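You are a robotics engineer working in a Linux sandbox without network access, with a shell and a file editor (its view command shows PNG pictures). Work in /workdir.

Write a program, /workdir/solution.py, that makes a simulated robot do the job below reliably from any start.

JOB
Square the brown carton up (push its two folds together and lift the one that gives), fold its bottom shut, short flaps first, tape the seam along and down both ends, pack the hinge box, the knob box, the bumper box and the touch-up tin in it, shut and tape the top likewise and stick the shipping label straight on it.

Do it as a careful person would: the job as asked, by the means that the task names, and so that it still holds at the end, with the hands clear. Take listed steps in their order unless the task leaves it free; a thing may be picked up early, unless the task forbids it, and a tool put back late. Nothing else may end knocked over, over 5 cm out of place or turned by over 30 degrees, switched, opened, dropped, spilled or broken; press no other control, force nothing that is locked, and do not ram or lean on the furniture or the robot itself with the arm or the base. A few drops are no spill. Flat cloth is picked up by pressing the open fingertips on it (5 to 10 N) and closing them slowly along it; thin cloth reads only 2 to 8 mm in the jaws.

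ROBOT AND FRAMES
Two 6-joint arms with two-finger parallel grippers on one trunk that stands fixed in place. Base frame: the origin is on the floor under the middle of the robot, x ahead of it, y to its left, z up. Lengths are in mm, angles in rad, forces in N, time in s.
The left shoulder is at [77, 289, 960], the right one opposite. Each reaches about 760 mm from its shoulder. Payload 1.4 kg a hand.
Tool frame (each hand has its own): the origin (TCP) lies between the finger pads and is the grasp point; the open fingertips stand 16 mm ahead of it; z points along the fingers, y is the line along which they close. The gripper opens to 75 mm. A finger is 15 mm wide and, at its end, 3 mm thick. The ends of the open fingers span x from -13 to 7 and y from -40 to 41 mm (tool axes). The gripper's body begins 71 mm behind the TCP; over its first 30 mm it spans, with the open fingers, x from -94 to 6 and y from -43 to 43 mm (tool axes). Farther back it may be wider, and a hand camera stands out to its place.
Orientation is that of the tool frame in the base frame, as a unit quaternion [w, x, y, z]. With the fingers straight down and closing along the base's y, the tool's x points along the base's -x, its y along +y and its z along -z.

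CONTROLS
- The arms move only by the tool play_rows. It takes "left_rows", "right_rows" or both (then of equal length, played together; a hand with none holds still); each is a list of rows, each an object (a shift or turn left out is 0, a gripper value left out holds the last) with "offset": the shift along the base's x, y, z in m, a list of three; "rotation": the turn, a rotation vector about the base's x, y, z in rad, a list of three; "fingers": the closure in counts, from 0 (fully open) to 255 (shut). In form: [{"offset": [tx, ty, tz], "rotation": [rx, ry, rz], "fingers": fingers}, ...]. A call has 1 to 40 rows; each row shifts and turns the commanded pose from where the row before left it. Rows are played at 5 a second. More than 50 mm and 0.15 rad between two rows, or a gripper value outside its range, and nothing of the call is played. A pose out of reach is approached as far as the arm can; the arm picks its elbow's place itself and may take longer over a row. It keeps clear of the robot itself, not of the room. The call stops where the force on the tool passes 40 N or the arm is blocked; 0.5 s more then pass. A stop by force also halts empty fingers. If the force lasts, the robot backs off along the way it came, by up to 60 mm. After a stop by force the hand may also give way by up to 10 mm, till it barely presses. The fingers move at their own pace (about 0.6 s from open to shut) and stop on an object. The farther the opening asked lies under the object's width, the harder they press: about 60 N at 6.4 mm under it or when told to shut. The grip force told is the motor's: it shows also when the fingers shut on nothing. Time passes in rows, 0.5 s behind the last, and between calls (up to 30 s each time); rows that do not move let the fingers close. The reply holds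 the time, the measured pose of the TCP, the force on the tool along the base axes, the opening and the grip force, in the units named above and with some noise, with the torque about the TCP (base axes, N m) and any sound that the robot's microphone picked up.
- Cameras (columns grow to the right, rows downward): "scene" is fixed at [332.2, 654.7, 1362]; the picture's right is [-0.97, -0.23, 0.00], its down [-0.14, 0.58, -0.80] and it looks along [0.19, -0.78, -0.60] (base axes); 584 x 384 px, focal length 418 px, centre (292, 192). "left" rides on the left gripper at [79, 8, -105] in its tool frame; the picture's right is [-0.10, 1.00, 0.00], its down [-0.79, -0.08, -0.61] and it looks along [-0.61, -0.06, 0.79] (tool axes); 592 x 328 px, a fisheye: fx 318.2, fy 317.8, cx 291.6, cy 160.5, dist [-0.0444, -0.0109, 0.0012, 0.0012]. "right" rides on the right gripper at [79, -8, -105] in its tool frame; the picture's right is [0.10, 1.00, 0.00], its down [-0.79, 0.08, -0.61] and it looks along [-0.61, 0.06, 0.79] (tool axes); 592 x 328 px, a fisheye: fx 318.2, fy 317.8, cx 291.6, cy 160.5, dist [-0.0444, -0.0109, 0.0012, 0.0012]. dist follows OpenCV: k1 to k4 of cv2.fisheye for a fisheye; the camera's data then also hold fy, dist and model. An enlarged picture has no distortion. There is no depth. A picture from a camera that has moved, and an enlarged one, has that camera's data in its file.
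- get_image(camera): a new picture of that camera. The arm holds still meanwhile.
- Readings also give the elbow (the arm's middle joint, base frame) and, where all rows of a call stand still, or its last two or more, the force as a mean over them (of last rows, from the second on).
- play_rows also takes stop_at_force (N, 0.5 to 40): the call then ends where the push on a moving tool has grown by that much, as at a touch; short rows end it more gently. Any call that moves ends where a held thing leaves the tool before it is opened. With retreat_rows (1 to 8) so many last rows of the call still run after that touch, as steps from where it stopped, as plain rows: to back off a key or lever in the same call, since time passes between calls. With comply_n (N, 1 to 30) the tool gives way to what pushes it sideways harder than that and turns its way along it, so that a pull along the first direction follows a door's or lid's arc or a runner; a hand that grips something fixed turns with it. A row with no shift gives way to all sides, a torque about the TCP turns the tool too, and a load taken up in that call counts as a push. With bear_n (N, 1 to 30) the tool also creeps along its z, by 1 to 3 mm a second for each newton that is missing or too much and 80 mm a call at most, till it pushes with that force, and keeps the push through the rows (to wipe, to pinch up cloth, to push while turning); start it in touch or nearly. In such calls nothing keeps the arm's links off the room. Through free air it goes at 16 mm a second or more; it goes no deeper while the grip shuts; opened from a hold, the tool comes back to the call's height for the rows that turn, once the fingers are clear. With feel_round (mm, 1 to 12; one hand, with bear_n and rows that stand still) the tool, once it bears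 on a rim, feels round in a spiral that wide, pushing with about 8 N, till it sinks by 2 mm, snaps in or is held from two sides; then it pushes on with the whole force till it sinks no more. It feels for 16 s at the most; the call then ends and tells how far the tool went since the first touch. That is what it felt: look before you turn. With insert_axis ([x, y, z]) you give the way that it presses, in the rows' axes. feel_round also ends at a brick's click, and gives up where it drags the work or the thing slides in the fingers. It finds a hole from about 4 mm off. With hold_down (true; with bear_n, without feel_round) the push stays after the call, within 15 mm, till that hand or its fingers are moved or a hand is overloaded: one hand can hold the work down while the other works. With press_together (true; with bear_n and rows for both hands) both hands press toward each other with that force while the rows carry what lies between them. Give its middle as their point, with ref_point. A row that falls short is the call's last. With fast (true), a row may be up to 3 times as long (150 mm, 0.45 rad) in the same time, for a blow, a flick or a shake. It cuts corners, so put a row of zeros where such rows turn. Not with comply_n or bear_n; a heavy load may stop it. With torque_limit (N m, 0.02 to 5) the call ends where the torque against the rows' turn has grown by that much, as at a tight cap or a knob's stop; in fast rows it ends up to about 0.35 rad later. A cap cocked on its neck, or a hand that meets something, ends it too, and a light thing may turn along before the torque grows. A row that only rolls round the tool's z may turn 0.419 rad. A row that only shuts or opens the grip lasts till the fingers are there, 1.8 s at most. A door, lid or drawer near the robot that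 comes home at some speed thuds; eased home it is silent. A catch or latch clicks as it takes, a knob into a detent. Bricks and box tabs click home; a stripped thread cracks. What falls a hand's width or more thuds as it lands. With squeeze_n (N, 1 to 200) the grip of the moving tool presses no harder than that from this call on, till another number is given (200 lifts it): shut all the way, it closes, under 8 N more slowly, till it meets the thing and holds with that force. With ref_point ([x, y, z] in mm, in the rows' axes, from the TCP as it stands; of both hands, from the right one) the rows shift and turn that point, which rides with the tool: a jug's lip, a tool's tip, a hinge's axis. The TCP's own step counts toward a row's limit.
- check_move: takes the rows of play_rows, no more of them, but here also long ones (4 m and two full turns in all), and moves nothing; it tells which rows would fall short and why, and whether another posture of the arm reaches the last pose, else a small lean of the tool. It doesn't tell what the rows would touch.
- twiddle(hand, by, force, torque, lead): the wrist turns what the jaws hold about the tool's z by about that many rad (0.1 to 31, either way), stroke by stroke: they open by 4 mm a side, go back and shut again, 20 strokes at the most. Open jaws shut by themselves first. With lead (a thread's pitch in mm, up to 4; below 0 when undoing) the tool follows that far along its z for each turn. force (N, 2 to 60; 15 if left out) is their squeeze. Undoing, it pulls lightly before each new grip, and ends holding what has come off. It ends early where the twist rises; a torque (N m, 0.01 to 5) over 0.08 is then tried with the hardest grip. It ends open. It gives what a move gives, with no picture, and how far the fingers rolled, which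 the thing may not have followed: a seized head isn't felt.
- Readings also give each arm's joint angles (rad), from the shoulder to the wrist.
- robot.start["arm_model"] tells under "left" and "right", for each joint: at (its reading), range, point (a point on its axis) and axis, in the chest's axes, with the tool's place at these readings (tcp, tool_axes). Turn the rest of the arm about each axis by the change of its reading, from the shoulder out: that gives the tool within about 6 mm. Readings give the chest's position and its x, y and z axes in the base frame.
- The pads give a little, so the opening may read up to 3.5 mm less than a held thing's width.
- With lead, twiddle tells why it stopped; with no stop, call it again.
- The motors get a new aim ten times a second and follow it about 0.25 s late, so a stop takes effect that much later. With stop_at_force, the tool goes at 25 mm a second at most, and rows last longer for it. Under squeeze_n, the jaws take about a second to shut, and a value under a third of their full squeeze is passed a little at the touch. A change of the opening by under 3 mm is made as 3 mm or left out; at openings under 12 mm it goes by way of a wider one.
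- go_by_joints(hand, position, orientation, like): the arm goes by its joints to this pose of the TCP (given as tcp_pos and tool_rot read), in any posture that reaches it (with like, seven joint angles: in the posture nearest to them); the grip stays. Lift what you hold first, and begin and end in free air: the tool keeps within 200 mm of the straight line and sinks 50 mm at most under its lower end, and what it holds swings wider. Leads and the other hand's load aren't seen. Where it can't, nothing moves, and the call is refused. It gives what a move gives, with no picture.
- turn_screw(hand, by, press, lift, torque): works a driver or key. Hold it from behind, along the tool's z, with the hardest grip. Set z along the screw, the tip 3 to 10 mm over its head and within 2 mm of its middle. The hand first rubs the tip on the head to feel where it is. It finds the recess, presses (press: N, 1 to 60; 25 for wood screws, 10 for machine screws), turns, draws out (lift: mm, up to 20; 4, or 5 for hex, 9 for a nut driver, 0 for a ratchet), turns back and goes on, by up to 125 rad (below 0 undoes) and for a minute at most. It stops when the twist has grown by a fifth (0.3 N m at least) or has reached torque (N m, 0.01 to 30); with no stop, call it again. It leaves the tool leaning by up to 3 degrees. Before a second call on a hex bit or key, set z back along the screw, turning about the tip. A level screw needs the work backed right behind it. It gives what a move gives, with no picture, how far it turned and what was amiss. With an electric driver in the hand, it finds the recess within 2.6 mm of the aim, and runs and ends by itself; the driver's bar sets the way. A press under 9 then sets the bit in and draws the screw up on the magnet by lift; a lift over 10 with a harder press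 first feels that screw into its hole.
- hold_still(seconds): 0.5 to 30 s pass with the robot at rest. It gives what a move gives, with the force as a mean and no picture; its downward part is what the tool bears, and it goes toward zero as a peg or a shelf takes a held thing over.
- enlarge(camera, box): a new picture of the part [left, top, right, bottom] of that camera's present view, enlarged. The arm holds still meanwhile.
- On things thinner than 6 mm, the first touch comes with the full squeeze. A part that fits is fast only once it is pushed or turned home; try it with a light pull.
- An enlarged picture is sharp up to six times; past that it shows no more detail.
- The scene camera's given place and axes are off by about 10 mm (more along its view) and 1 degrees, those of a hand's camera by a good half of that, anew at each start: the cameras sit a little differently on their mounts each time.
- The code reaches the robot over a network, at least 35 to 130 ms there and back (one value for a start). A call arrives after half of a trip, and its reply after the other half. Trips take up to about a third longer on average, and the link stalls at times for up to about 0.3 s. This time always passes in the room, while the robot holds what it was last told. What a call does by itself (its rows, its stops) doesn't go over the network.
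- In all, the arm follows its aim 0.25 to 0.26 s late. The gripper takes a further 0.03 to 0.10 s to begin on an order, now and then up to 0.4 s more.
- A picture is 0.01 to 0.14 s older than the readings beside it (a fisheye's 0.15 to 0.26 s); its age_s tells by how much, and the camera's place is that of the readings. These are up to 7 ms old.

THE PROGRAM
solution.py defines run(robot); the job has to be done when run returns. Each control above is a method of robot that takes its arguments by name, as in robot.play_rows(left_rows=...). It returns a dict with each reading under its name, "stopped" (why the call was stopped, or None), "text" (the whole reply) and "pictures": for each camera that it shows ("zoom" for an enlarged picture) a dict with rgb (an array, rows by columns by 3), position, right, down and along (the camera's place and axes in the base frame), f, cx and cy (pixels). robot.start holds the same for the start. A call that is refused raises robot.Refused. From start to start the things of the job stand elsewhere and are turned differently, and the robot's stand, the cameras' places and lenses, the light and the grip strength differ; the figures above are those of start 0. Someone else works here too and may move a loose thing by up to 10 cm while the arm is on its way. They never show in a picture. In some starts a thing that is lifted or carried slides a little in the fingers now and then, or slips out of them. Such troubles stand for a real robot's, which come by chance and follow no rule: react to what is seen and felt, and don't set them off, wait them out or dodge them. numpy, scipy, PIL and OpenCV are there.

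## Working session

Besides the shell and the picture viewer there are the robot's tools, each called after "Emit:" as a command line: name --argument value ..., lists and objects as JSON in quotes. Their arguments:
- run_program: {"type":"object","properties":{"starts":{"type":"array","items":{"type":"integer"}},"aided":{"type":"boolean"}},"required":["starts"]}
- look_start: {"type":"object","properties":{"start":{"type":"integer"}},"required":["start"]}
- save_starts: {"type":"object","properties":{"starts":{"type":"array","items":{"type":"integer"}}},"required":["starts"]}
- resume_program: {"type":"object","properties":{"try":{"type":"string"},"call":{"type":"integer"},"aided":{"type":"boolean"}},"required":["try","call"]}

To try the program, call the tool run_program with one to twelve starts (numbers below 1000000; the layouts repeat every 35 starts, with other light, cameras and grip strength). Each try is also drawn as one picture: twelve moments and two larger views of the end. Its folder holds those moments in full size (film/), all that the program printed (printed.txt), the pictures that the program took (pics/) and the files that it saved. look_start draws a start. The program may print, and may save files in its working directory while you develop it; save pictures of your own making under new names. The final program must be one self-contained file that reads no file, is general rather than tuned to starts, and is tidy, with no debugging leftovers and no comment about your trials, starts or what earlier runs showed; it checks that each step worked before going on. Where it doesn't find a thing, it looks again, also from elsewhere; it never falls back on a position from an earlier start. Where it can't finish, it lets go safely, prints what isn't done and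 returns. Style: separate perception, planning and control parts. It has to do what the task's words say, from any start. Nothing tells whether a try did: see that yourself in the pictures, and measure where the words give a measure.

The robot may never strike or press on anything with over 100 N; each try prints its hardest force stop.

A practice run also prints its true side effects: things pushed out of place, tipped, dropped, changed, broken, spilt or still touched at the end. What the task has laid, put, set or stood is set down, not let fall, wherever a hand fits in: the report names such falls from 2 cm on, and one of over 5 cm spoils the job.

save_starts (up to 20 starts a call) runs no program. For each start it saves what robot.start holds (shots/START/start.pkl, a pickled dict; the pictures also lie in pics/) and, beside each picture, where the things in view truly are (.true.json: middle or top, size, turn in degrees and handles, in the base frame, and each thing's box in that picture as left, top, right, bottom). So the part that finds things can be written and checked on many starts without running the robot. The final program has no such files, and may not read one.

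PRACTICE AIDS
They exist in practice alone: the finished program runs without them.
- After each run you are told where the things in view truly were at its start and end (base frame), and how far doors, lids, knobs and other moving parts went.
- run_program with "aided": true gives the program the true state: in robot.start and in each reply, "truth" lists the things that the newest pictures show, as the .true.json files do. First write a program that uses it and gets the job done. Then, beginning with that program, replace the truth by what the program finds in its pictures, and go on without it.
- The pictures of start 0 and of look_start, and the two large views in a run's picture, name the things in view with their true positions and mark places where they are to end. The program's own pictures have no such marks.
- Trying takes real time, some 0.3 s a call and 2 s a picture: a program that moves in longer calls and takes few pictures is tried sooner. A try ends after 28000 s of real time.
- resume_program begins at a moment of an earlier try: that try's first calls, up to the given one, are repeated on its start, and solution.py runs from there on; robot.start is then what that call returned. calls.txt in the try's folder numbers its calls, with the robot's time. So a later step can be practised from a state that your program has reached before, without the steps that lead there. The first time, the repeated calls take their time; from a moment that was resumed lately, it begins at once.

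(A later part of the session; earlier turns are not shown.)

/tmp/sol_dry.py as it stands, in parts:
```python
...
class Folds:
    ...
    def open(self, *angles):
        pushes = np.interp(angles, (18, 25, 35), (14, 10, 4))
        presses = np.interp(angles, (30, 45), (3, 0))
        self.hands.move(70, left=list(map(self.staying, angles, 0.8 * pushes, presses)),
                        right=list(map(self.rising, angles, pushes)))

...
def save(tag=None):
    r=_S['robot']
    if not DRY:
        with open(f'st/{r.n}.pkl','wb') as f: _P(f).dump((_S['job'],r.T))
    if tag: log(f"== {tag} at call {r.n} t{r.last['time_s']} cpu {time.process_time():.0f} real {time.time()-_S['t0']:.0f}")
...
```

View /workdir/runs/075_start118/film.png

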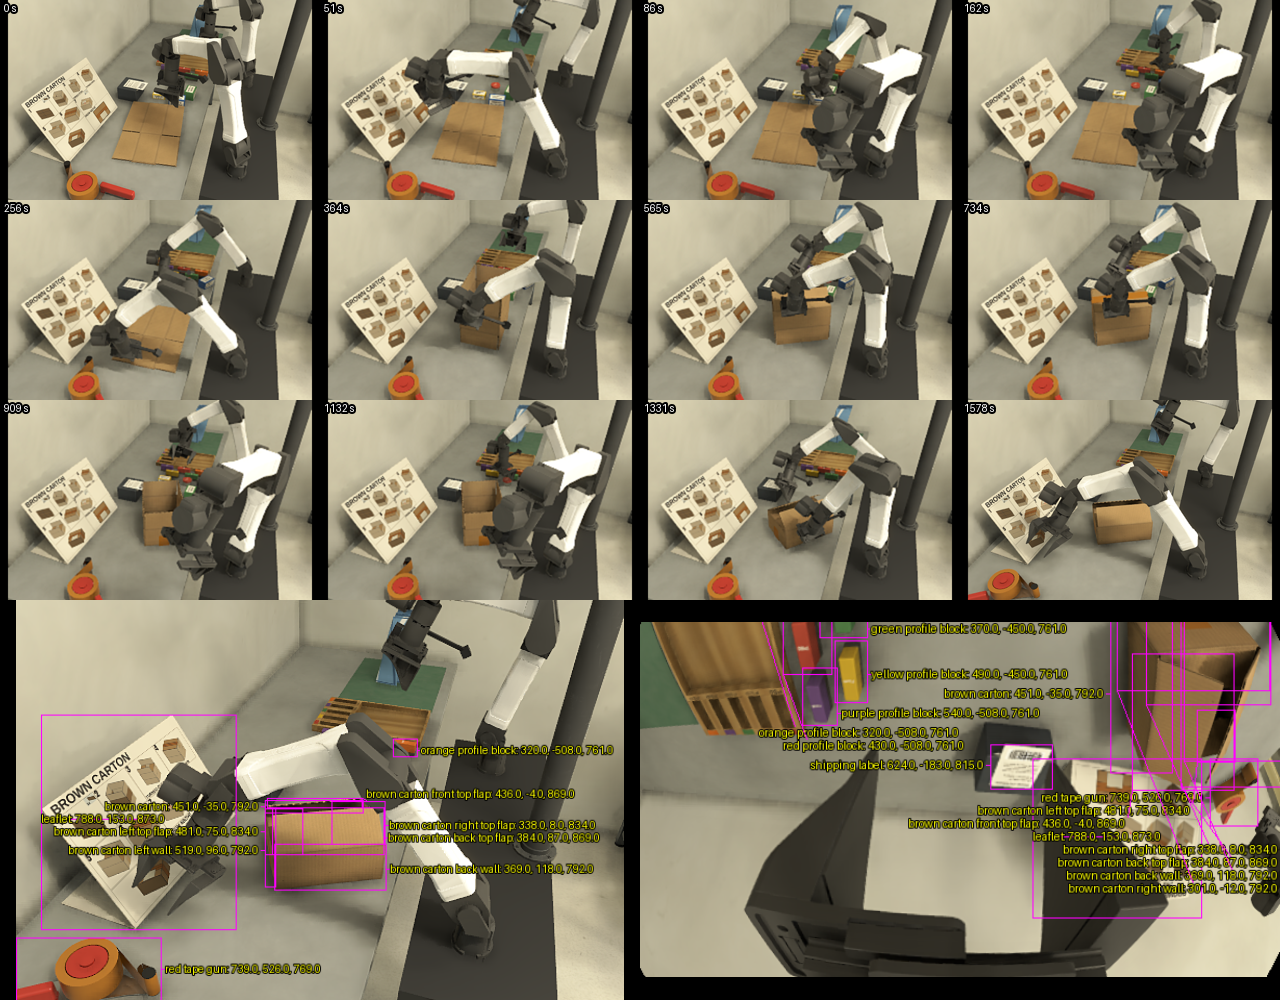

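```bash
cd /workdir; ls runs | tail -14; cmp solution.py release_075.py && echo same; wc -l solution.py; ls runs/075_start111 runs/075_start111/film; cat runs/075_start111/printed.txt
```

```text
074_start98
074_start99
075_start111
075_start112
075_start114
075_start116
075_start118
075_start121
075_start124
075_start128
075_start132
075_start135
075_start138
075_start139
same
2366 solution.py
runs/075_start111:
calls.txt
film
film.png
pics
printed.txt
solution.py

runs/075_start111/film:
00_0s.png
01_51s.png
02_87s.png
03_163s.png
04_258s.png
05_407s.png
06_571s.png
07_800s.png
08_988s.png
09_1221s.png
10_1435s.png
11_1707s.png
Trouble: an arm was held up on its way.
The carton is packed, taped and labelled.
```

View /workdir/runs/075_start111/film.png

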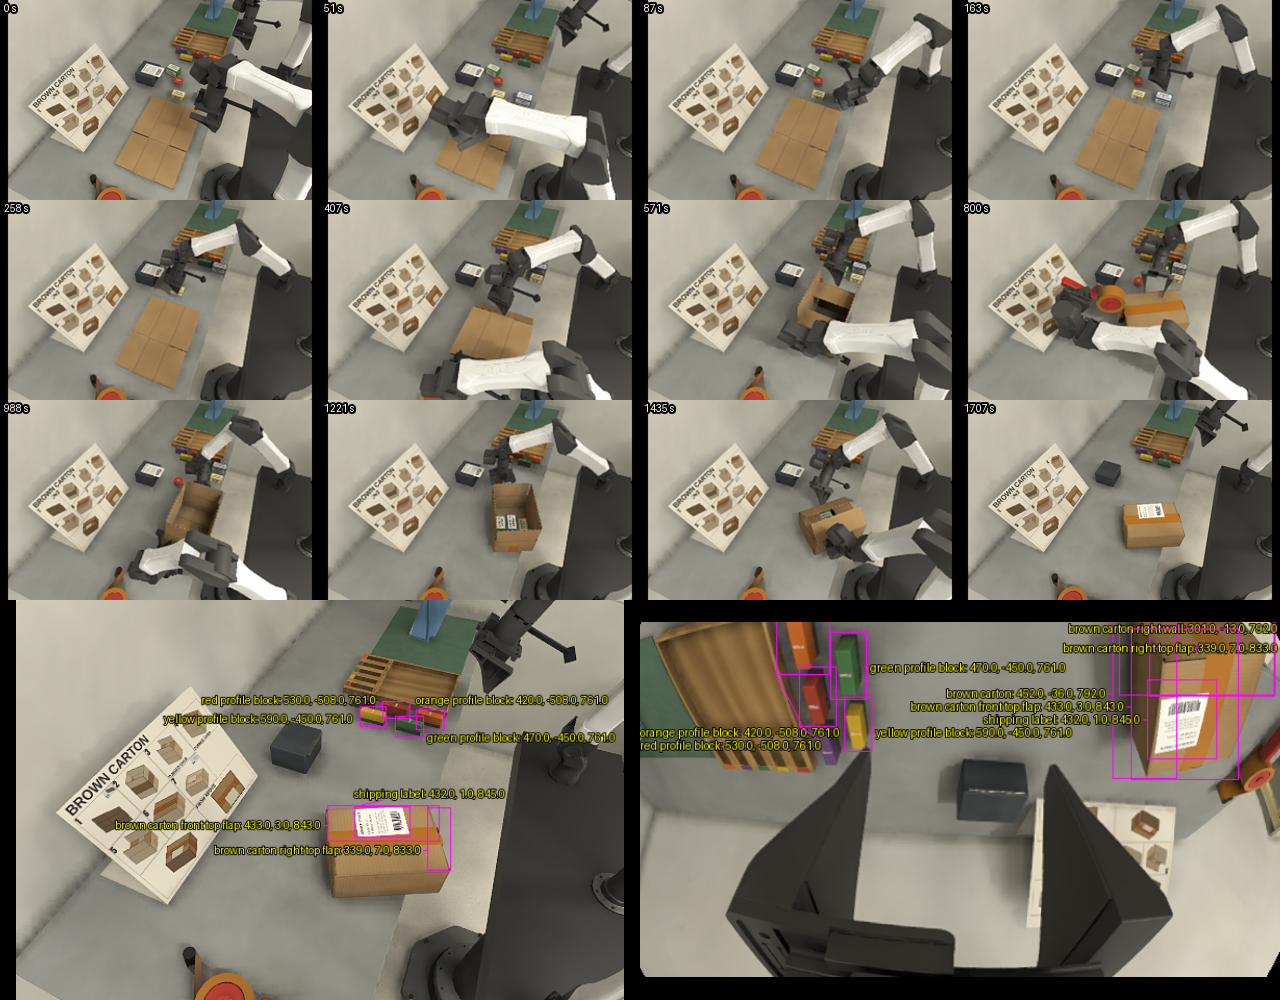

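```bash
cd /workdir; cat src/70_gun*; cat src/80_main*
```

```text
GUN_WEIGHT = 4.0
NEAR_PUSH, FAR_PUSH, ROLLER_PRESS, HOLDER_PRESS = 6.5, -7.5, 10.0, 14.0
ONWARD, UPWARD = np.eye(2)


def take_gun(job, grip):
    """Grip the lying gun's handle with the left hand."""
    hands, arm = job.hands, job.hands.left
    arm.prepare((0, 0, 0), 65)
    gun = approach(job, "left", "tape gun", grip @ OVER_GUN)
    hands.move(100, left=gun @ grip)
    hands.settle("left")
    hands.grip(left=0)
    if abs(arm.width - 22) > 5:
        hands.grip(left=arm.opening)
        raise Failure("the tape gun's handle was missed")
    arm.hold(grip.inverse(), gun_spheres(), GUN_WEIGHT)
    job.borrowed["left"] = "tape gun", job.things.pop("tape gun"), grip
    return gun


def check_gun(job, gripped):
    """Make sure that the gun sits in the fingers as it did in an earlier picture; if not, allow for its sag."""
    shift = roll_shift(gripped, job.look("left"))
    log("  SHIFT", shift)
    if shift > 4:
        job.hands.left.held += (placed(Pose(R=ry(-min(shift, 22))), job.hands.left.held[0]),)
        raise Failure("the tape gun has slid in the fingers")


def lay_gun(job, gun, grip):
    """Set the held gun down at a place and leave it."""
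    hands, arm, tool = job.hands, job.hands.left, gun @ grip
    arm.contact = vec(0, 0, 0)
    if arm.aim.pose.gap(tool)[0] > 30:
        job.travel("left", tool @ OVER_GUN)
        hands.move(100, left=tool.shifted(20 * EZ))
    hands.move(50, rest=1, left=[tool, Aim(tool, -GUN_WEIGHT * EZ)])
    arm.release()
    arm.aim, job.things["tape gun"] = Aim(tool), gun
    hands.grip(left=60)
    hands.move(left=tool @ OVER_GUN)


def swing_gun(job, goal):
    """Move the lying gun to a place near by, just above the table."""
    grip = gun_grip(job, [job.things["tape gun"], goal])
    if grip is None:
        raise Failure("the tape gun is out of reach")
    gun = take_gun(job, grip)
    job.gun_home = job.gun_home or gun
    job.hands.move(110, left=[(gun.blend(goal, share) @ grip).shifted(18 * EZ) for share in np.linspace(0, 1, 5)])
    lay_gun(job, goal, grip)
    approach(job, "left", "tape gun", grip @ OVER_GUN)


def park_gun(job):
    place = gun_park(job)
    if place is None:
        slide_flat_carton(job)
        job.rest("right")
        place = gun_park(job)
    if place is None:
        raise Failure("there is no place to turn the tape gun round")
    swing_gun(job, place)


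def return_gun(job):
    swing_gun(job, job.gun_home)


class Seam:
    """Aims for the gun's roller and for the hand that holds the flaps, along the carton's upper seam."""

    WALL, TOP = END + ROLLER_RADIUS, ROLLER_RADIUS

    def __init__(self, job):
        self.hands, self.top = job.hands, job.carton.pose @ Pose(LID * EZ)
        self.slid = 0.0
        job.hands.left.contact = BACKWARD_GRIP.inverse()(ROLLER)
        job.hands.right.prepare((6, 0, TIP), 75)

    def roller(self, along, up, slope, push=0, press=0):
        """The roller's middle at a place, with the handle rising ahead of it at a slope (degrees)."""
        gun = self.top @ Pose((along + self.slid, 0, up), ry(-slope) @ rz(180) @ rx(90)) @ Pose(-ROLLER)
        return Aim(gun @ BACKWARD_GRIP, self.top.R @ (push, 0, -press))

    def holder(self, place, heading, lean, push, press):
        return Aim(self.top @ self.hands.right.touching(place, rz(heading) @ ry(-lean) @ DOWN),
                   self.top.R @ (push, 0, -press))

    def astride(self, up=0, push=0, press=0, heading=69, aside=6):
        """One fingertip on each long flap, ahead of the roller."""
        return self.holder((45, aside, up), heading, 62, push, press)

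    def beside(self, up=0, push=0, press=0, aside=-63):
        """Both fingertips on one long flap, out of the roller's way."""
        return self.holder((self.slid - 20, aside, up), 72, 52, push, press)

    def place_of(self, tool):
        """How far along and up the roller is at a pose of the tool."""
        return (self.top.inverse()(tool(self.hands.left.contact)) - self.slid * EX)[::2]

    @property
    def aimed(self):
        return self.place_of(self.hands.left.aim.pose)

    @property
    def reached(self):
        return self.place_of(self.hands.left.pose)

    def roll(self, *aims, speed=50, **holder):
        self.hands.move(speed, rest=1, left=list(aims), **holder)
        log("  R", self.top.inverse()(aims[-1].pose(self.hands.left.contact)) - self.slid * EX, self.top.inverse()(self.hands.left.point) - self.slid * EX, self.top.R.T @ self.hands.left.push, [round(a.command.gap(a.reading)[0]) for a in self.hands.arms.values()])

    def creep(self, way, goal, slope, push=0, press=0):
        """Lead the roller on in one way till it is at a goal or past it; taken back, the sticking joints would jump."""
        for _ in range(8):
            lack = (goal - self.reached) @ way
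            if lack < 3:
                return
            if (self.aimed - goal) @ way > 22:
                break
            self.roll(self.roller(*self.aimed + way * max(0.5 * lack, 3.5), slope, push, press))
        raise Failure("the tape gun's roller is stuck")


def hold_flaps_shut(job, seam):
    hands = job.hands
    job.close_in(right=seam.astride(78, heading=45, aside=0).pose)
    hands.settle("right", within=2.5)
    hands.move(50, rest=2, right=[seam.astride(48, heading=45, aside=0), seam.astride(15, press=9, heading=56, aside=2),
                                  seam.astride(press=HOLDER_PRESS)])
    log("  HOLD", seam.top.inverse()(hands.right.point))
    job.possible = [job.carton, job.carton.folded({NEAR: 90}), job.carton.folded({FAR: 90})]
    job.carton = job.carton.folded({NEAR: 90, FAR: 90})
    if abs(seam.top.inverse()(hands.right.point)[2]) > 9:
        raise Failure("the long flaps do not lie flat")


def start_tape(job, seam):
    """Stick the tape to the near end, and roll it up and on to both long flaps."""
    wall, top, roller = -seam.WALL, seam.TOP, seam.roller
    seam.roll(roller(wall - 7, -43, 90))
    job.hands.settle("left", within=2.5)
    job.hands.listen()
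    dab = [roller(wall, up, 90, push=push) for up, push in ((-44, 3), (-44, 8), (-34, 8), (-34, NEAR_PUSH))]
    seam.roll(*dab, speed=30, right=[seam.astride(push=-4, press=20)] * 4 + [seam.astride(push=-3, press=HOLDER_PRESS)])
    seam.creep(UPWARD, -12, 90, push=NEAR_PUSH)
    if "rip" not in job.hands.listen() or seam.reached[0] > wall + 22:
        raise Failure("the tape has not taken on the carton's end")
    seam.slid = seam.reached[0] - wall
    seam.roll(roller(wall, seam.aimed[1], 90, push=1), right=seam.astride(press=HOLDER_PRESS))
    seam.roll(roller(wall + 2, top, 90))
    seam.creep(UPWARD, top + 3, 90)
    seam.roll(roller(-118, seam.aimed[1] + 3, 90))
    seam.roll(roller(-113, top, 90, press=2))
    seam.creep(ONWARD, -112, 90, press=2)
    seam.roll(roller(*seam.aimed, 90, press=ROLLER_PRESS))
    halt = -54 - max(seam.slid - 6, 0)
    seam.roll(roller(halt, top, 88, press=ROLLER_PRESS))
    seam.creep(ONWARD, halt - 3, 88, press=ROLLER_PRESS)


def finish_tape(job, seam):
    """Move the holding hand aside, roll along the seam and down the far end, and cut; tells whether the strip is whole."""
    wall, top, roller = seam.WALL + 2, seam.TOP, seam.roller
    seam.roll(Aim(job.hands.left.aim.pose, -11 * EZ), speed=80,
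              right=[seam.astride(), seam.astride(15), seam.astride(15, aside=-80), seam.beside(15, aside=-80),
                     seam.beside(15), seam.beside(), seam.beside(press=HOLDER_PRESS)])
    seam.roll(roller(30, top, 62, press=ROLLER_PRESS), roller(86, top, 42, press=ROLLER_PRESS))
    ahead, level = np.clip(seam.reached - seam.aimed, (-5, -7), (18, 2))
    seam.roll(roller(111 - ahead, top, 42, press=ROLLER_PRESS))
    seam.creep(ONWARD, 111, 42, press=ROLLER_PRESS)
    on_top = job.hands.listen()
    seam.roll(roller(*seam.aimed, 42, press=2), roller(wall - 4, top, 42, press=1.5), roller(wall + 2, level - 3, 42))
    seam.creep(-UPWARD, level - 2, 42)
    seam.roll(roller(wall, seam.aimed[1] - 2, 42, push=-2))
    seam.creep(-UPWARD, level - 8, 42, push=-2)
    seam.roll(roller(*seam.aimed, 42, push=FAR_PUSH), right=seam.beside(push=4.5, press=17))
    seam.creep(-UPWARD, -43, 42, push=FAR_PUSH)
    on_wall = job.hands.listen().partition("snap")[0]
    seam.roll(roller(*seam.aimed, 42, push=-2), right=seam.beside(push=1, press=HOLDER_PRESS))
    seam.roll(roller(wall, -72, 42, push=-2))
    seam.roll(roller(wall, -72, 52, push=-2), roller(wall + 6, -72, 62, push=-5), right=seam.beside(push=3, press=HOLDER_PRESS))
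    seam.roll(roller(wall + 6, -72, 62), roller(wall + 42, -61, 62), right=seam.beside(press=HOLDER_PRESS))
    job.hands.move(80, right=[seam.beside(), seam.beside(35, aside=-80)])
    return "rip" in on_top and "snap" not in on_top and "rip" in on_wall


def tape_seam(job):
    turn_to(job, "tape", np.interp(job.places["tape"][0], (410, 435), (25, 32)))
    job.rest("right")
    gun = take_gun(job, BACKWARD_GRIP)
    gripped = job.look("left")
    job.hands.move(100, left=(gun @ BACKWARD_GRIP).shifted(110 * EZ))
    check_gun(job, gripped)
    seam = Seam(job)
    hold_flaps_shut(job, seam)
    job.travel("left", seam.roller(-seam.WALL - 28, -40, 92).pose)
    check_gun(job, gripped)
    start_tape(job, seam)
    whole = finish_tape(job, seam)
    job.carton = job.carton.moved(job.carton.pose @ Pose(seam.slid * EX))
    job.rest("right")
    lay_gun(job, gun, BACKWARD_GRIP)
    views = find_carton(job)
    covered = tape_share(views, job.carton)
    log("  TAPE", covered)
    if covered < 0.5 and min(job.carton.upper[[NEAR, FAR]]) < 75:
        raise Failure("the tape does not hold the flaps shut")
    job.carton = job.carton.folded(dict.fromkeys(range(4), 90))
    if not whole or covered < 0.9:
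        raise Failure("the strip of tape is not whole")


# The stages of the job; each step is a function and what it takes besides the job.
STAGES = {
    "making room on the table": [(survey,), (clear_table,), (park_gun,), (slide_flat_carton,), (gather_goods,)],
    "squaring the carton up": [(square_up,), (roll_over, (0, 0, 25), 24, ON_FLAPS)],
    "folding the bottom shut": [(fold_flaps, "turn", 90)],
    "taping the bottom": [(tape_seam,)],
    "packing the goods": [(gather_goods,), (turn_to, "turn", 90), (roll_over, (0, 0, 0), 35, ON_WALL),
                          (roll_over, (-22, 0, 25), 30, ON_BOTTOM), (pack_good, "knob box", -27, FLOOR, -59),
                          (pack_good, "bumper box", 22, FLOOR - 2, 66), (pack_good, "hinge box", 3, FLOOR),
                          (pack_good, "touch-up tin", 4, FLOOR + 45), (find_carton,)],
    "folding the top shut": [(fold_flaps, "pack", PACK_YAW)],
    "taping the top": [(tape_seam,)],
    "putting the tape gun back": [(return_gun,)],
    "sticking the label on": [(stick_label,), (Job.rest, "left", "right")],
}
ATTEMPTS = 7


def let_go(job):
    """Take the hands clear, and put back what they hold."""
    for hand, arm in job.hands.arms.items():
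        name, pose, grip = job.borrowed.get(hand, (None,) * 3)
        if arm.held and arm.width < 10 and name != "label":
            fallen = arm.pose @ grip.inverse()
            job.things[name] = standing(*fallen.p[:2], fallen.yaw, pose.p[2])
            arm.release()
        if not job.resting(hand):
            job.hands.back_off(hand, job.boxes())
    for hand in ("right", "left"):
        name, pose, grip = job.borrowed[hand] if job.hands[hand].held else (None,) * 3
        if name == "tape gun":
            lay_gun(job, pose, grip)
        elif name in GOODS:
            lay_good(job, name, pose, grip)
        job.rest(hand)


def attempt(job, step, *details):
    """Do a step; when it fails, let go, look at the carton anew and try again. Tells whether it was done."""
    for count in range(ATTEMPTS):
        try:
            if count:
                let_go(job)
            if count and job.carton:
                find_carton(job)
            step(job, *details)
            return True
        except (Failure, job.robot.Refused) as trouble:
            log("FAIL", trouble, traceback.format_exc().count("File"), [f.name for f in traceback.extract_tb(trouble.__traceback__)][1:5])
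            print(f"Trouble: {trouble}.")
    return False


def run(robot):
    job = Job(robot)
    for index, steps in enumerate(STAGES.values()):
        if not all(attempt(job, *step) for step in steps):
            with contextlib.suppress(Failure, robot.Refused):
                let_go(job)
                if job.gun_home and job.gun_home.gap(job.things["tape gun"])[1] > 0.2:
                    return_gun(job)
            print("Not done:", ", ".join(list(STAGES)[index:]) + ".")
            return
    print("The carton is packed, taped and labelled.")
```

```bash
cd /workdir; cat src/47_*; ls src
```

```text
# ----------------------------------------------------------------------------
# Planning: places for the carton and the tape gun
# ----------------------------------------------------------------------------

PACK_YAW = 114
FORWARD_GRIPS = [Pose((-68, -16, -3), ry(-lean) @ DOWN) for lean in range(0, 50, 7)]
BACKWARD_GRIP, OVER_GUN = Pose((-55, -16, -3), rz(180) @ DOWN), Pose(-105 * EZ)


def work_places(edge, gun, leaflet):
    """Where the carton is opened, turned, packed and taped, and the room that this takes on the table."""
    least = np.clip(leaflet[0] - 205, 385, 412)
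    x, y = max(least, edge + 100), np.clip(gun[1] - 360 - 0.4 * max(0, edge - 290), -15, 55)
    near = max(least, edge + 75)
    places = {"flat": vec(x, y + 115), "turn": vec(x, y), "tape": vec(max(least + 4, edge + 45), 45),
              "pack": vec(near, min(y, np.interp(near, (412, 450), (25, 0))))}
    reserved = [(Pose((x, y + 30, TABLE)), (296, 430, 300)), (Pose((x + 27, y, TABLE)), (125, 556, 300))]
    return places, reserved


def gun_grip(job, poses, grips=FORWARD_GRIPS):
    """The first of some grips with which the left hand can take the gun at all of some places, or None."""
    arm, obstacles = copy.copy(job.hands.left), job.surroundings("tape gun") + job.carton.panels
    arm.prepare((0, 0, 0), 65)
    for grip in grips:
        if all(ease(arm, pose @ tool, job.hands.right.spheres, obstacles) > 0.5
               for pose in poses for tool in (grip, grip @ OVER_GUN, grip.shifted(25 * EZ))):
            return grip
    return None


def gun_park(job):
    """A place near the gun's own, out of the carton's way, where its handle can be gripped either way round; or None."""
    home, others, spheres = job.things["tape gun"], job.surroundings("tape gun") + job.carton.panels, gun_spheres()

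    def merit(pose):
        room = min(box_gaps(placed(pose, spheres), job.reserved).min(), 40)
        return room - 0.08 * np.linalg.norm(pose.p - home.p) - 0.1 * abs(pose.yaw - home.yaw)

    poses = [standing(x, y, yaw, home.p[2]) for x in np.arange(300, 640, 20) for yaw in range(-90, 1, 10)
             for y in np.arange(job.left_edge - 50, 280, -20)]
    poses = [pose for pose in poses if pose(ROLL)[0] > job.edge + 55 and pose(ROLL)[1] < job.left_edge - 55]
    for pose in sorted(poses, key=merit, reverse=True):
        if (box_gaps(placed(pose, spheres), others).min() > 12
                and gun_grip(job, [pose], [BACKWARD_GRIP]) and gun_grip(job, [home, pose])):
            return pose
    return None


def flat_route(job):
    """Places through which the flat carton slides to where it is opened, or a part of that way."""
    start, goal = job.carton.pose, lying_carton(*job.places["flat"], -90).pose
    share = 1 / np.ceil(start.gap(goal)[1] / 0.9 + 1e-3)
    size = job.carton.hull[1] - 10
    rim = np.array([(*size * (x, 0, z) / 2, 5) for x in np.linspace(-1, 1, 13) for z in np.linspace(-1, 1, 9)
                    if max(abs(x), abs(z)) == 1])
    others, route = job.surroundings() + FIXTURES[1:], [start]
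    for part in np.linspace(0, share, 5)[1:]:
        pose = start.blend(goal, part)

        def room(shift):
            return min(box_gaps(placed(pose.shifted((*shift, 0)), rim), others).min(), 12) / 12 - shift @ shift / 4000

        route.append(pose.shifted((*climb(room, 2, 60)[0] * (part < 1), 0)))
    return [job.carton.moved(pose) for pose in route]


00_base.py
10_arm.py
20_things.py
30_see.py
35_find.py
40_plan.py
45_plangoods.py
47_planplaces.py
50_control.py
60_job.py
62_square.py
63_carry.py
65_flaps.py
70_gun.py
75_goods.py
78_label.py
80_main.py
```

```bash
cd /workdir; python3 - <<'E'
from PIL import Image, ImageDraw
import glob
S=[111,112,114,116,118,121,124,128,132,135,138,139]
W,H=480,330
im=Image.new('RGB',(W*3,H*4))
for i,s in enumerate(S):
    f=sorted(glob.glob(f'runs/075_start{s}/film/*.png'))[-1]
    a=Image.open(f).convert('RGB'); print(s,f,a.size)
    a=a.resize((W,H)); ImageDraw.Draw(a).text((5,5),str(s),fill=(255,0,0))
    im.paste(a,((i%3)*W,(i//3)*H))
im.save('v/end075.png')
E
sed -n 690,712p runs/075_start118/calls.txt | cut -c1-260; ls runs/075_start118/pics | grep png | tail -30
```

```text
111 runs/075_start111/film/11_1707s.png (640, 400)
112 runs/075_start112/film/11_2027s.png (640, 400)
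114 runs/075_start114/film/11_1616s.png (640, 400)
116 runs/075_start116/film/11_1757s.png (640, 400)
118 runs/075_start118/film/11_1578s.png (640, 400)
121 runs/075_start121/film/11_2026s.png (640, 400)
124 runs/075_start124/film/11_1667s.png (640, 400)
128 runs/075_start128/film/11_1650s.png (640, 400)
132 runs/075_start132/film/11_1664s.png (640, 400)
135 runs/075_start135/film/11_1518s.png (640, 400)
138 runs/075_start138/film/11_1613s.png (640, 400)
139 runs/075_start139/film/11_1619s.png (640, 400)
690 1372.0 s play_rows
691 1373.1 s hold_still
692 1373.2 s get_image
693 1376.1 s play_rows
694 1377.2 s hold_still
695 1377.3 s get_image
696 1380.7 s play_rows
697 1381.8 s hold_still
698 1381.9 s get_image
699 1383.1 s hold_still
700 1384.1 s play_rows
701 1388.3 s play_rows
702 1392.5 s play_rows
703 1394.7 s play_rows
704 1396.7 s play_rows
705 1400.8 s play_rows
706 1401.8 s hold_still
707 1402.7 s go_by_joints
708 1403.9 s play_rows
709 1407.3 s play_rows
710 1408.4 s hold_still
711 1409.2 s go_by_joints
712 1410.5 s play_rows
710_right.png
718_left.png
721_right.png
726_left.png
728_right.png
737_left.png
740_right.png
744_left.png
752_left.png
755_left.png
758_right.png
776_left.png
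779_right.png
783_left.png
786_left.png
789_left.png
792_left.png
795_left.png
800_left.png
803_right.png
810_left.png
813_right.png
819_left.png
822_right.png
828_left.png
831_right.png
837_left.png
841_right.png
847_left.png
850_left.png
```

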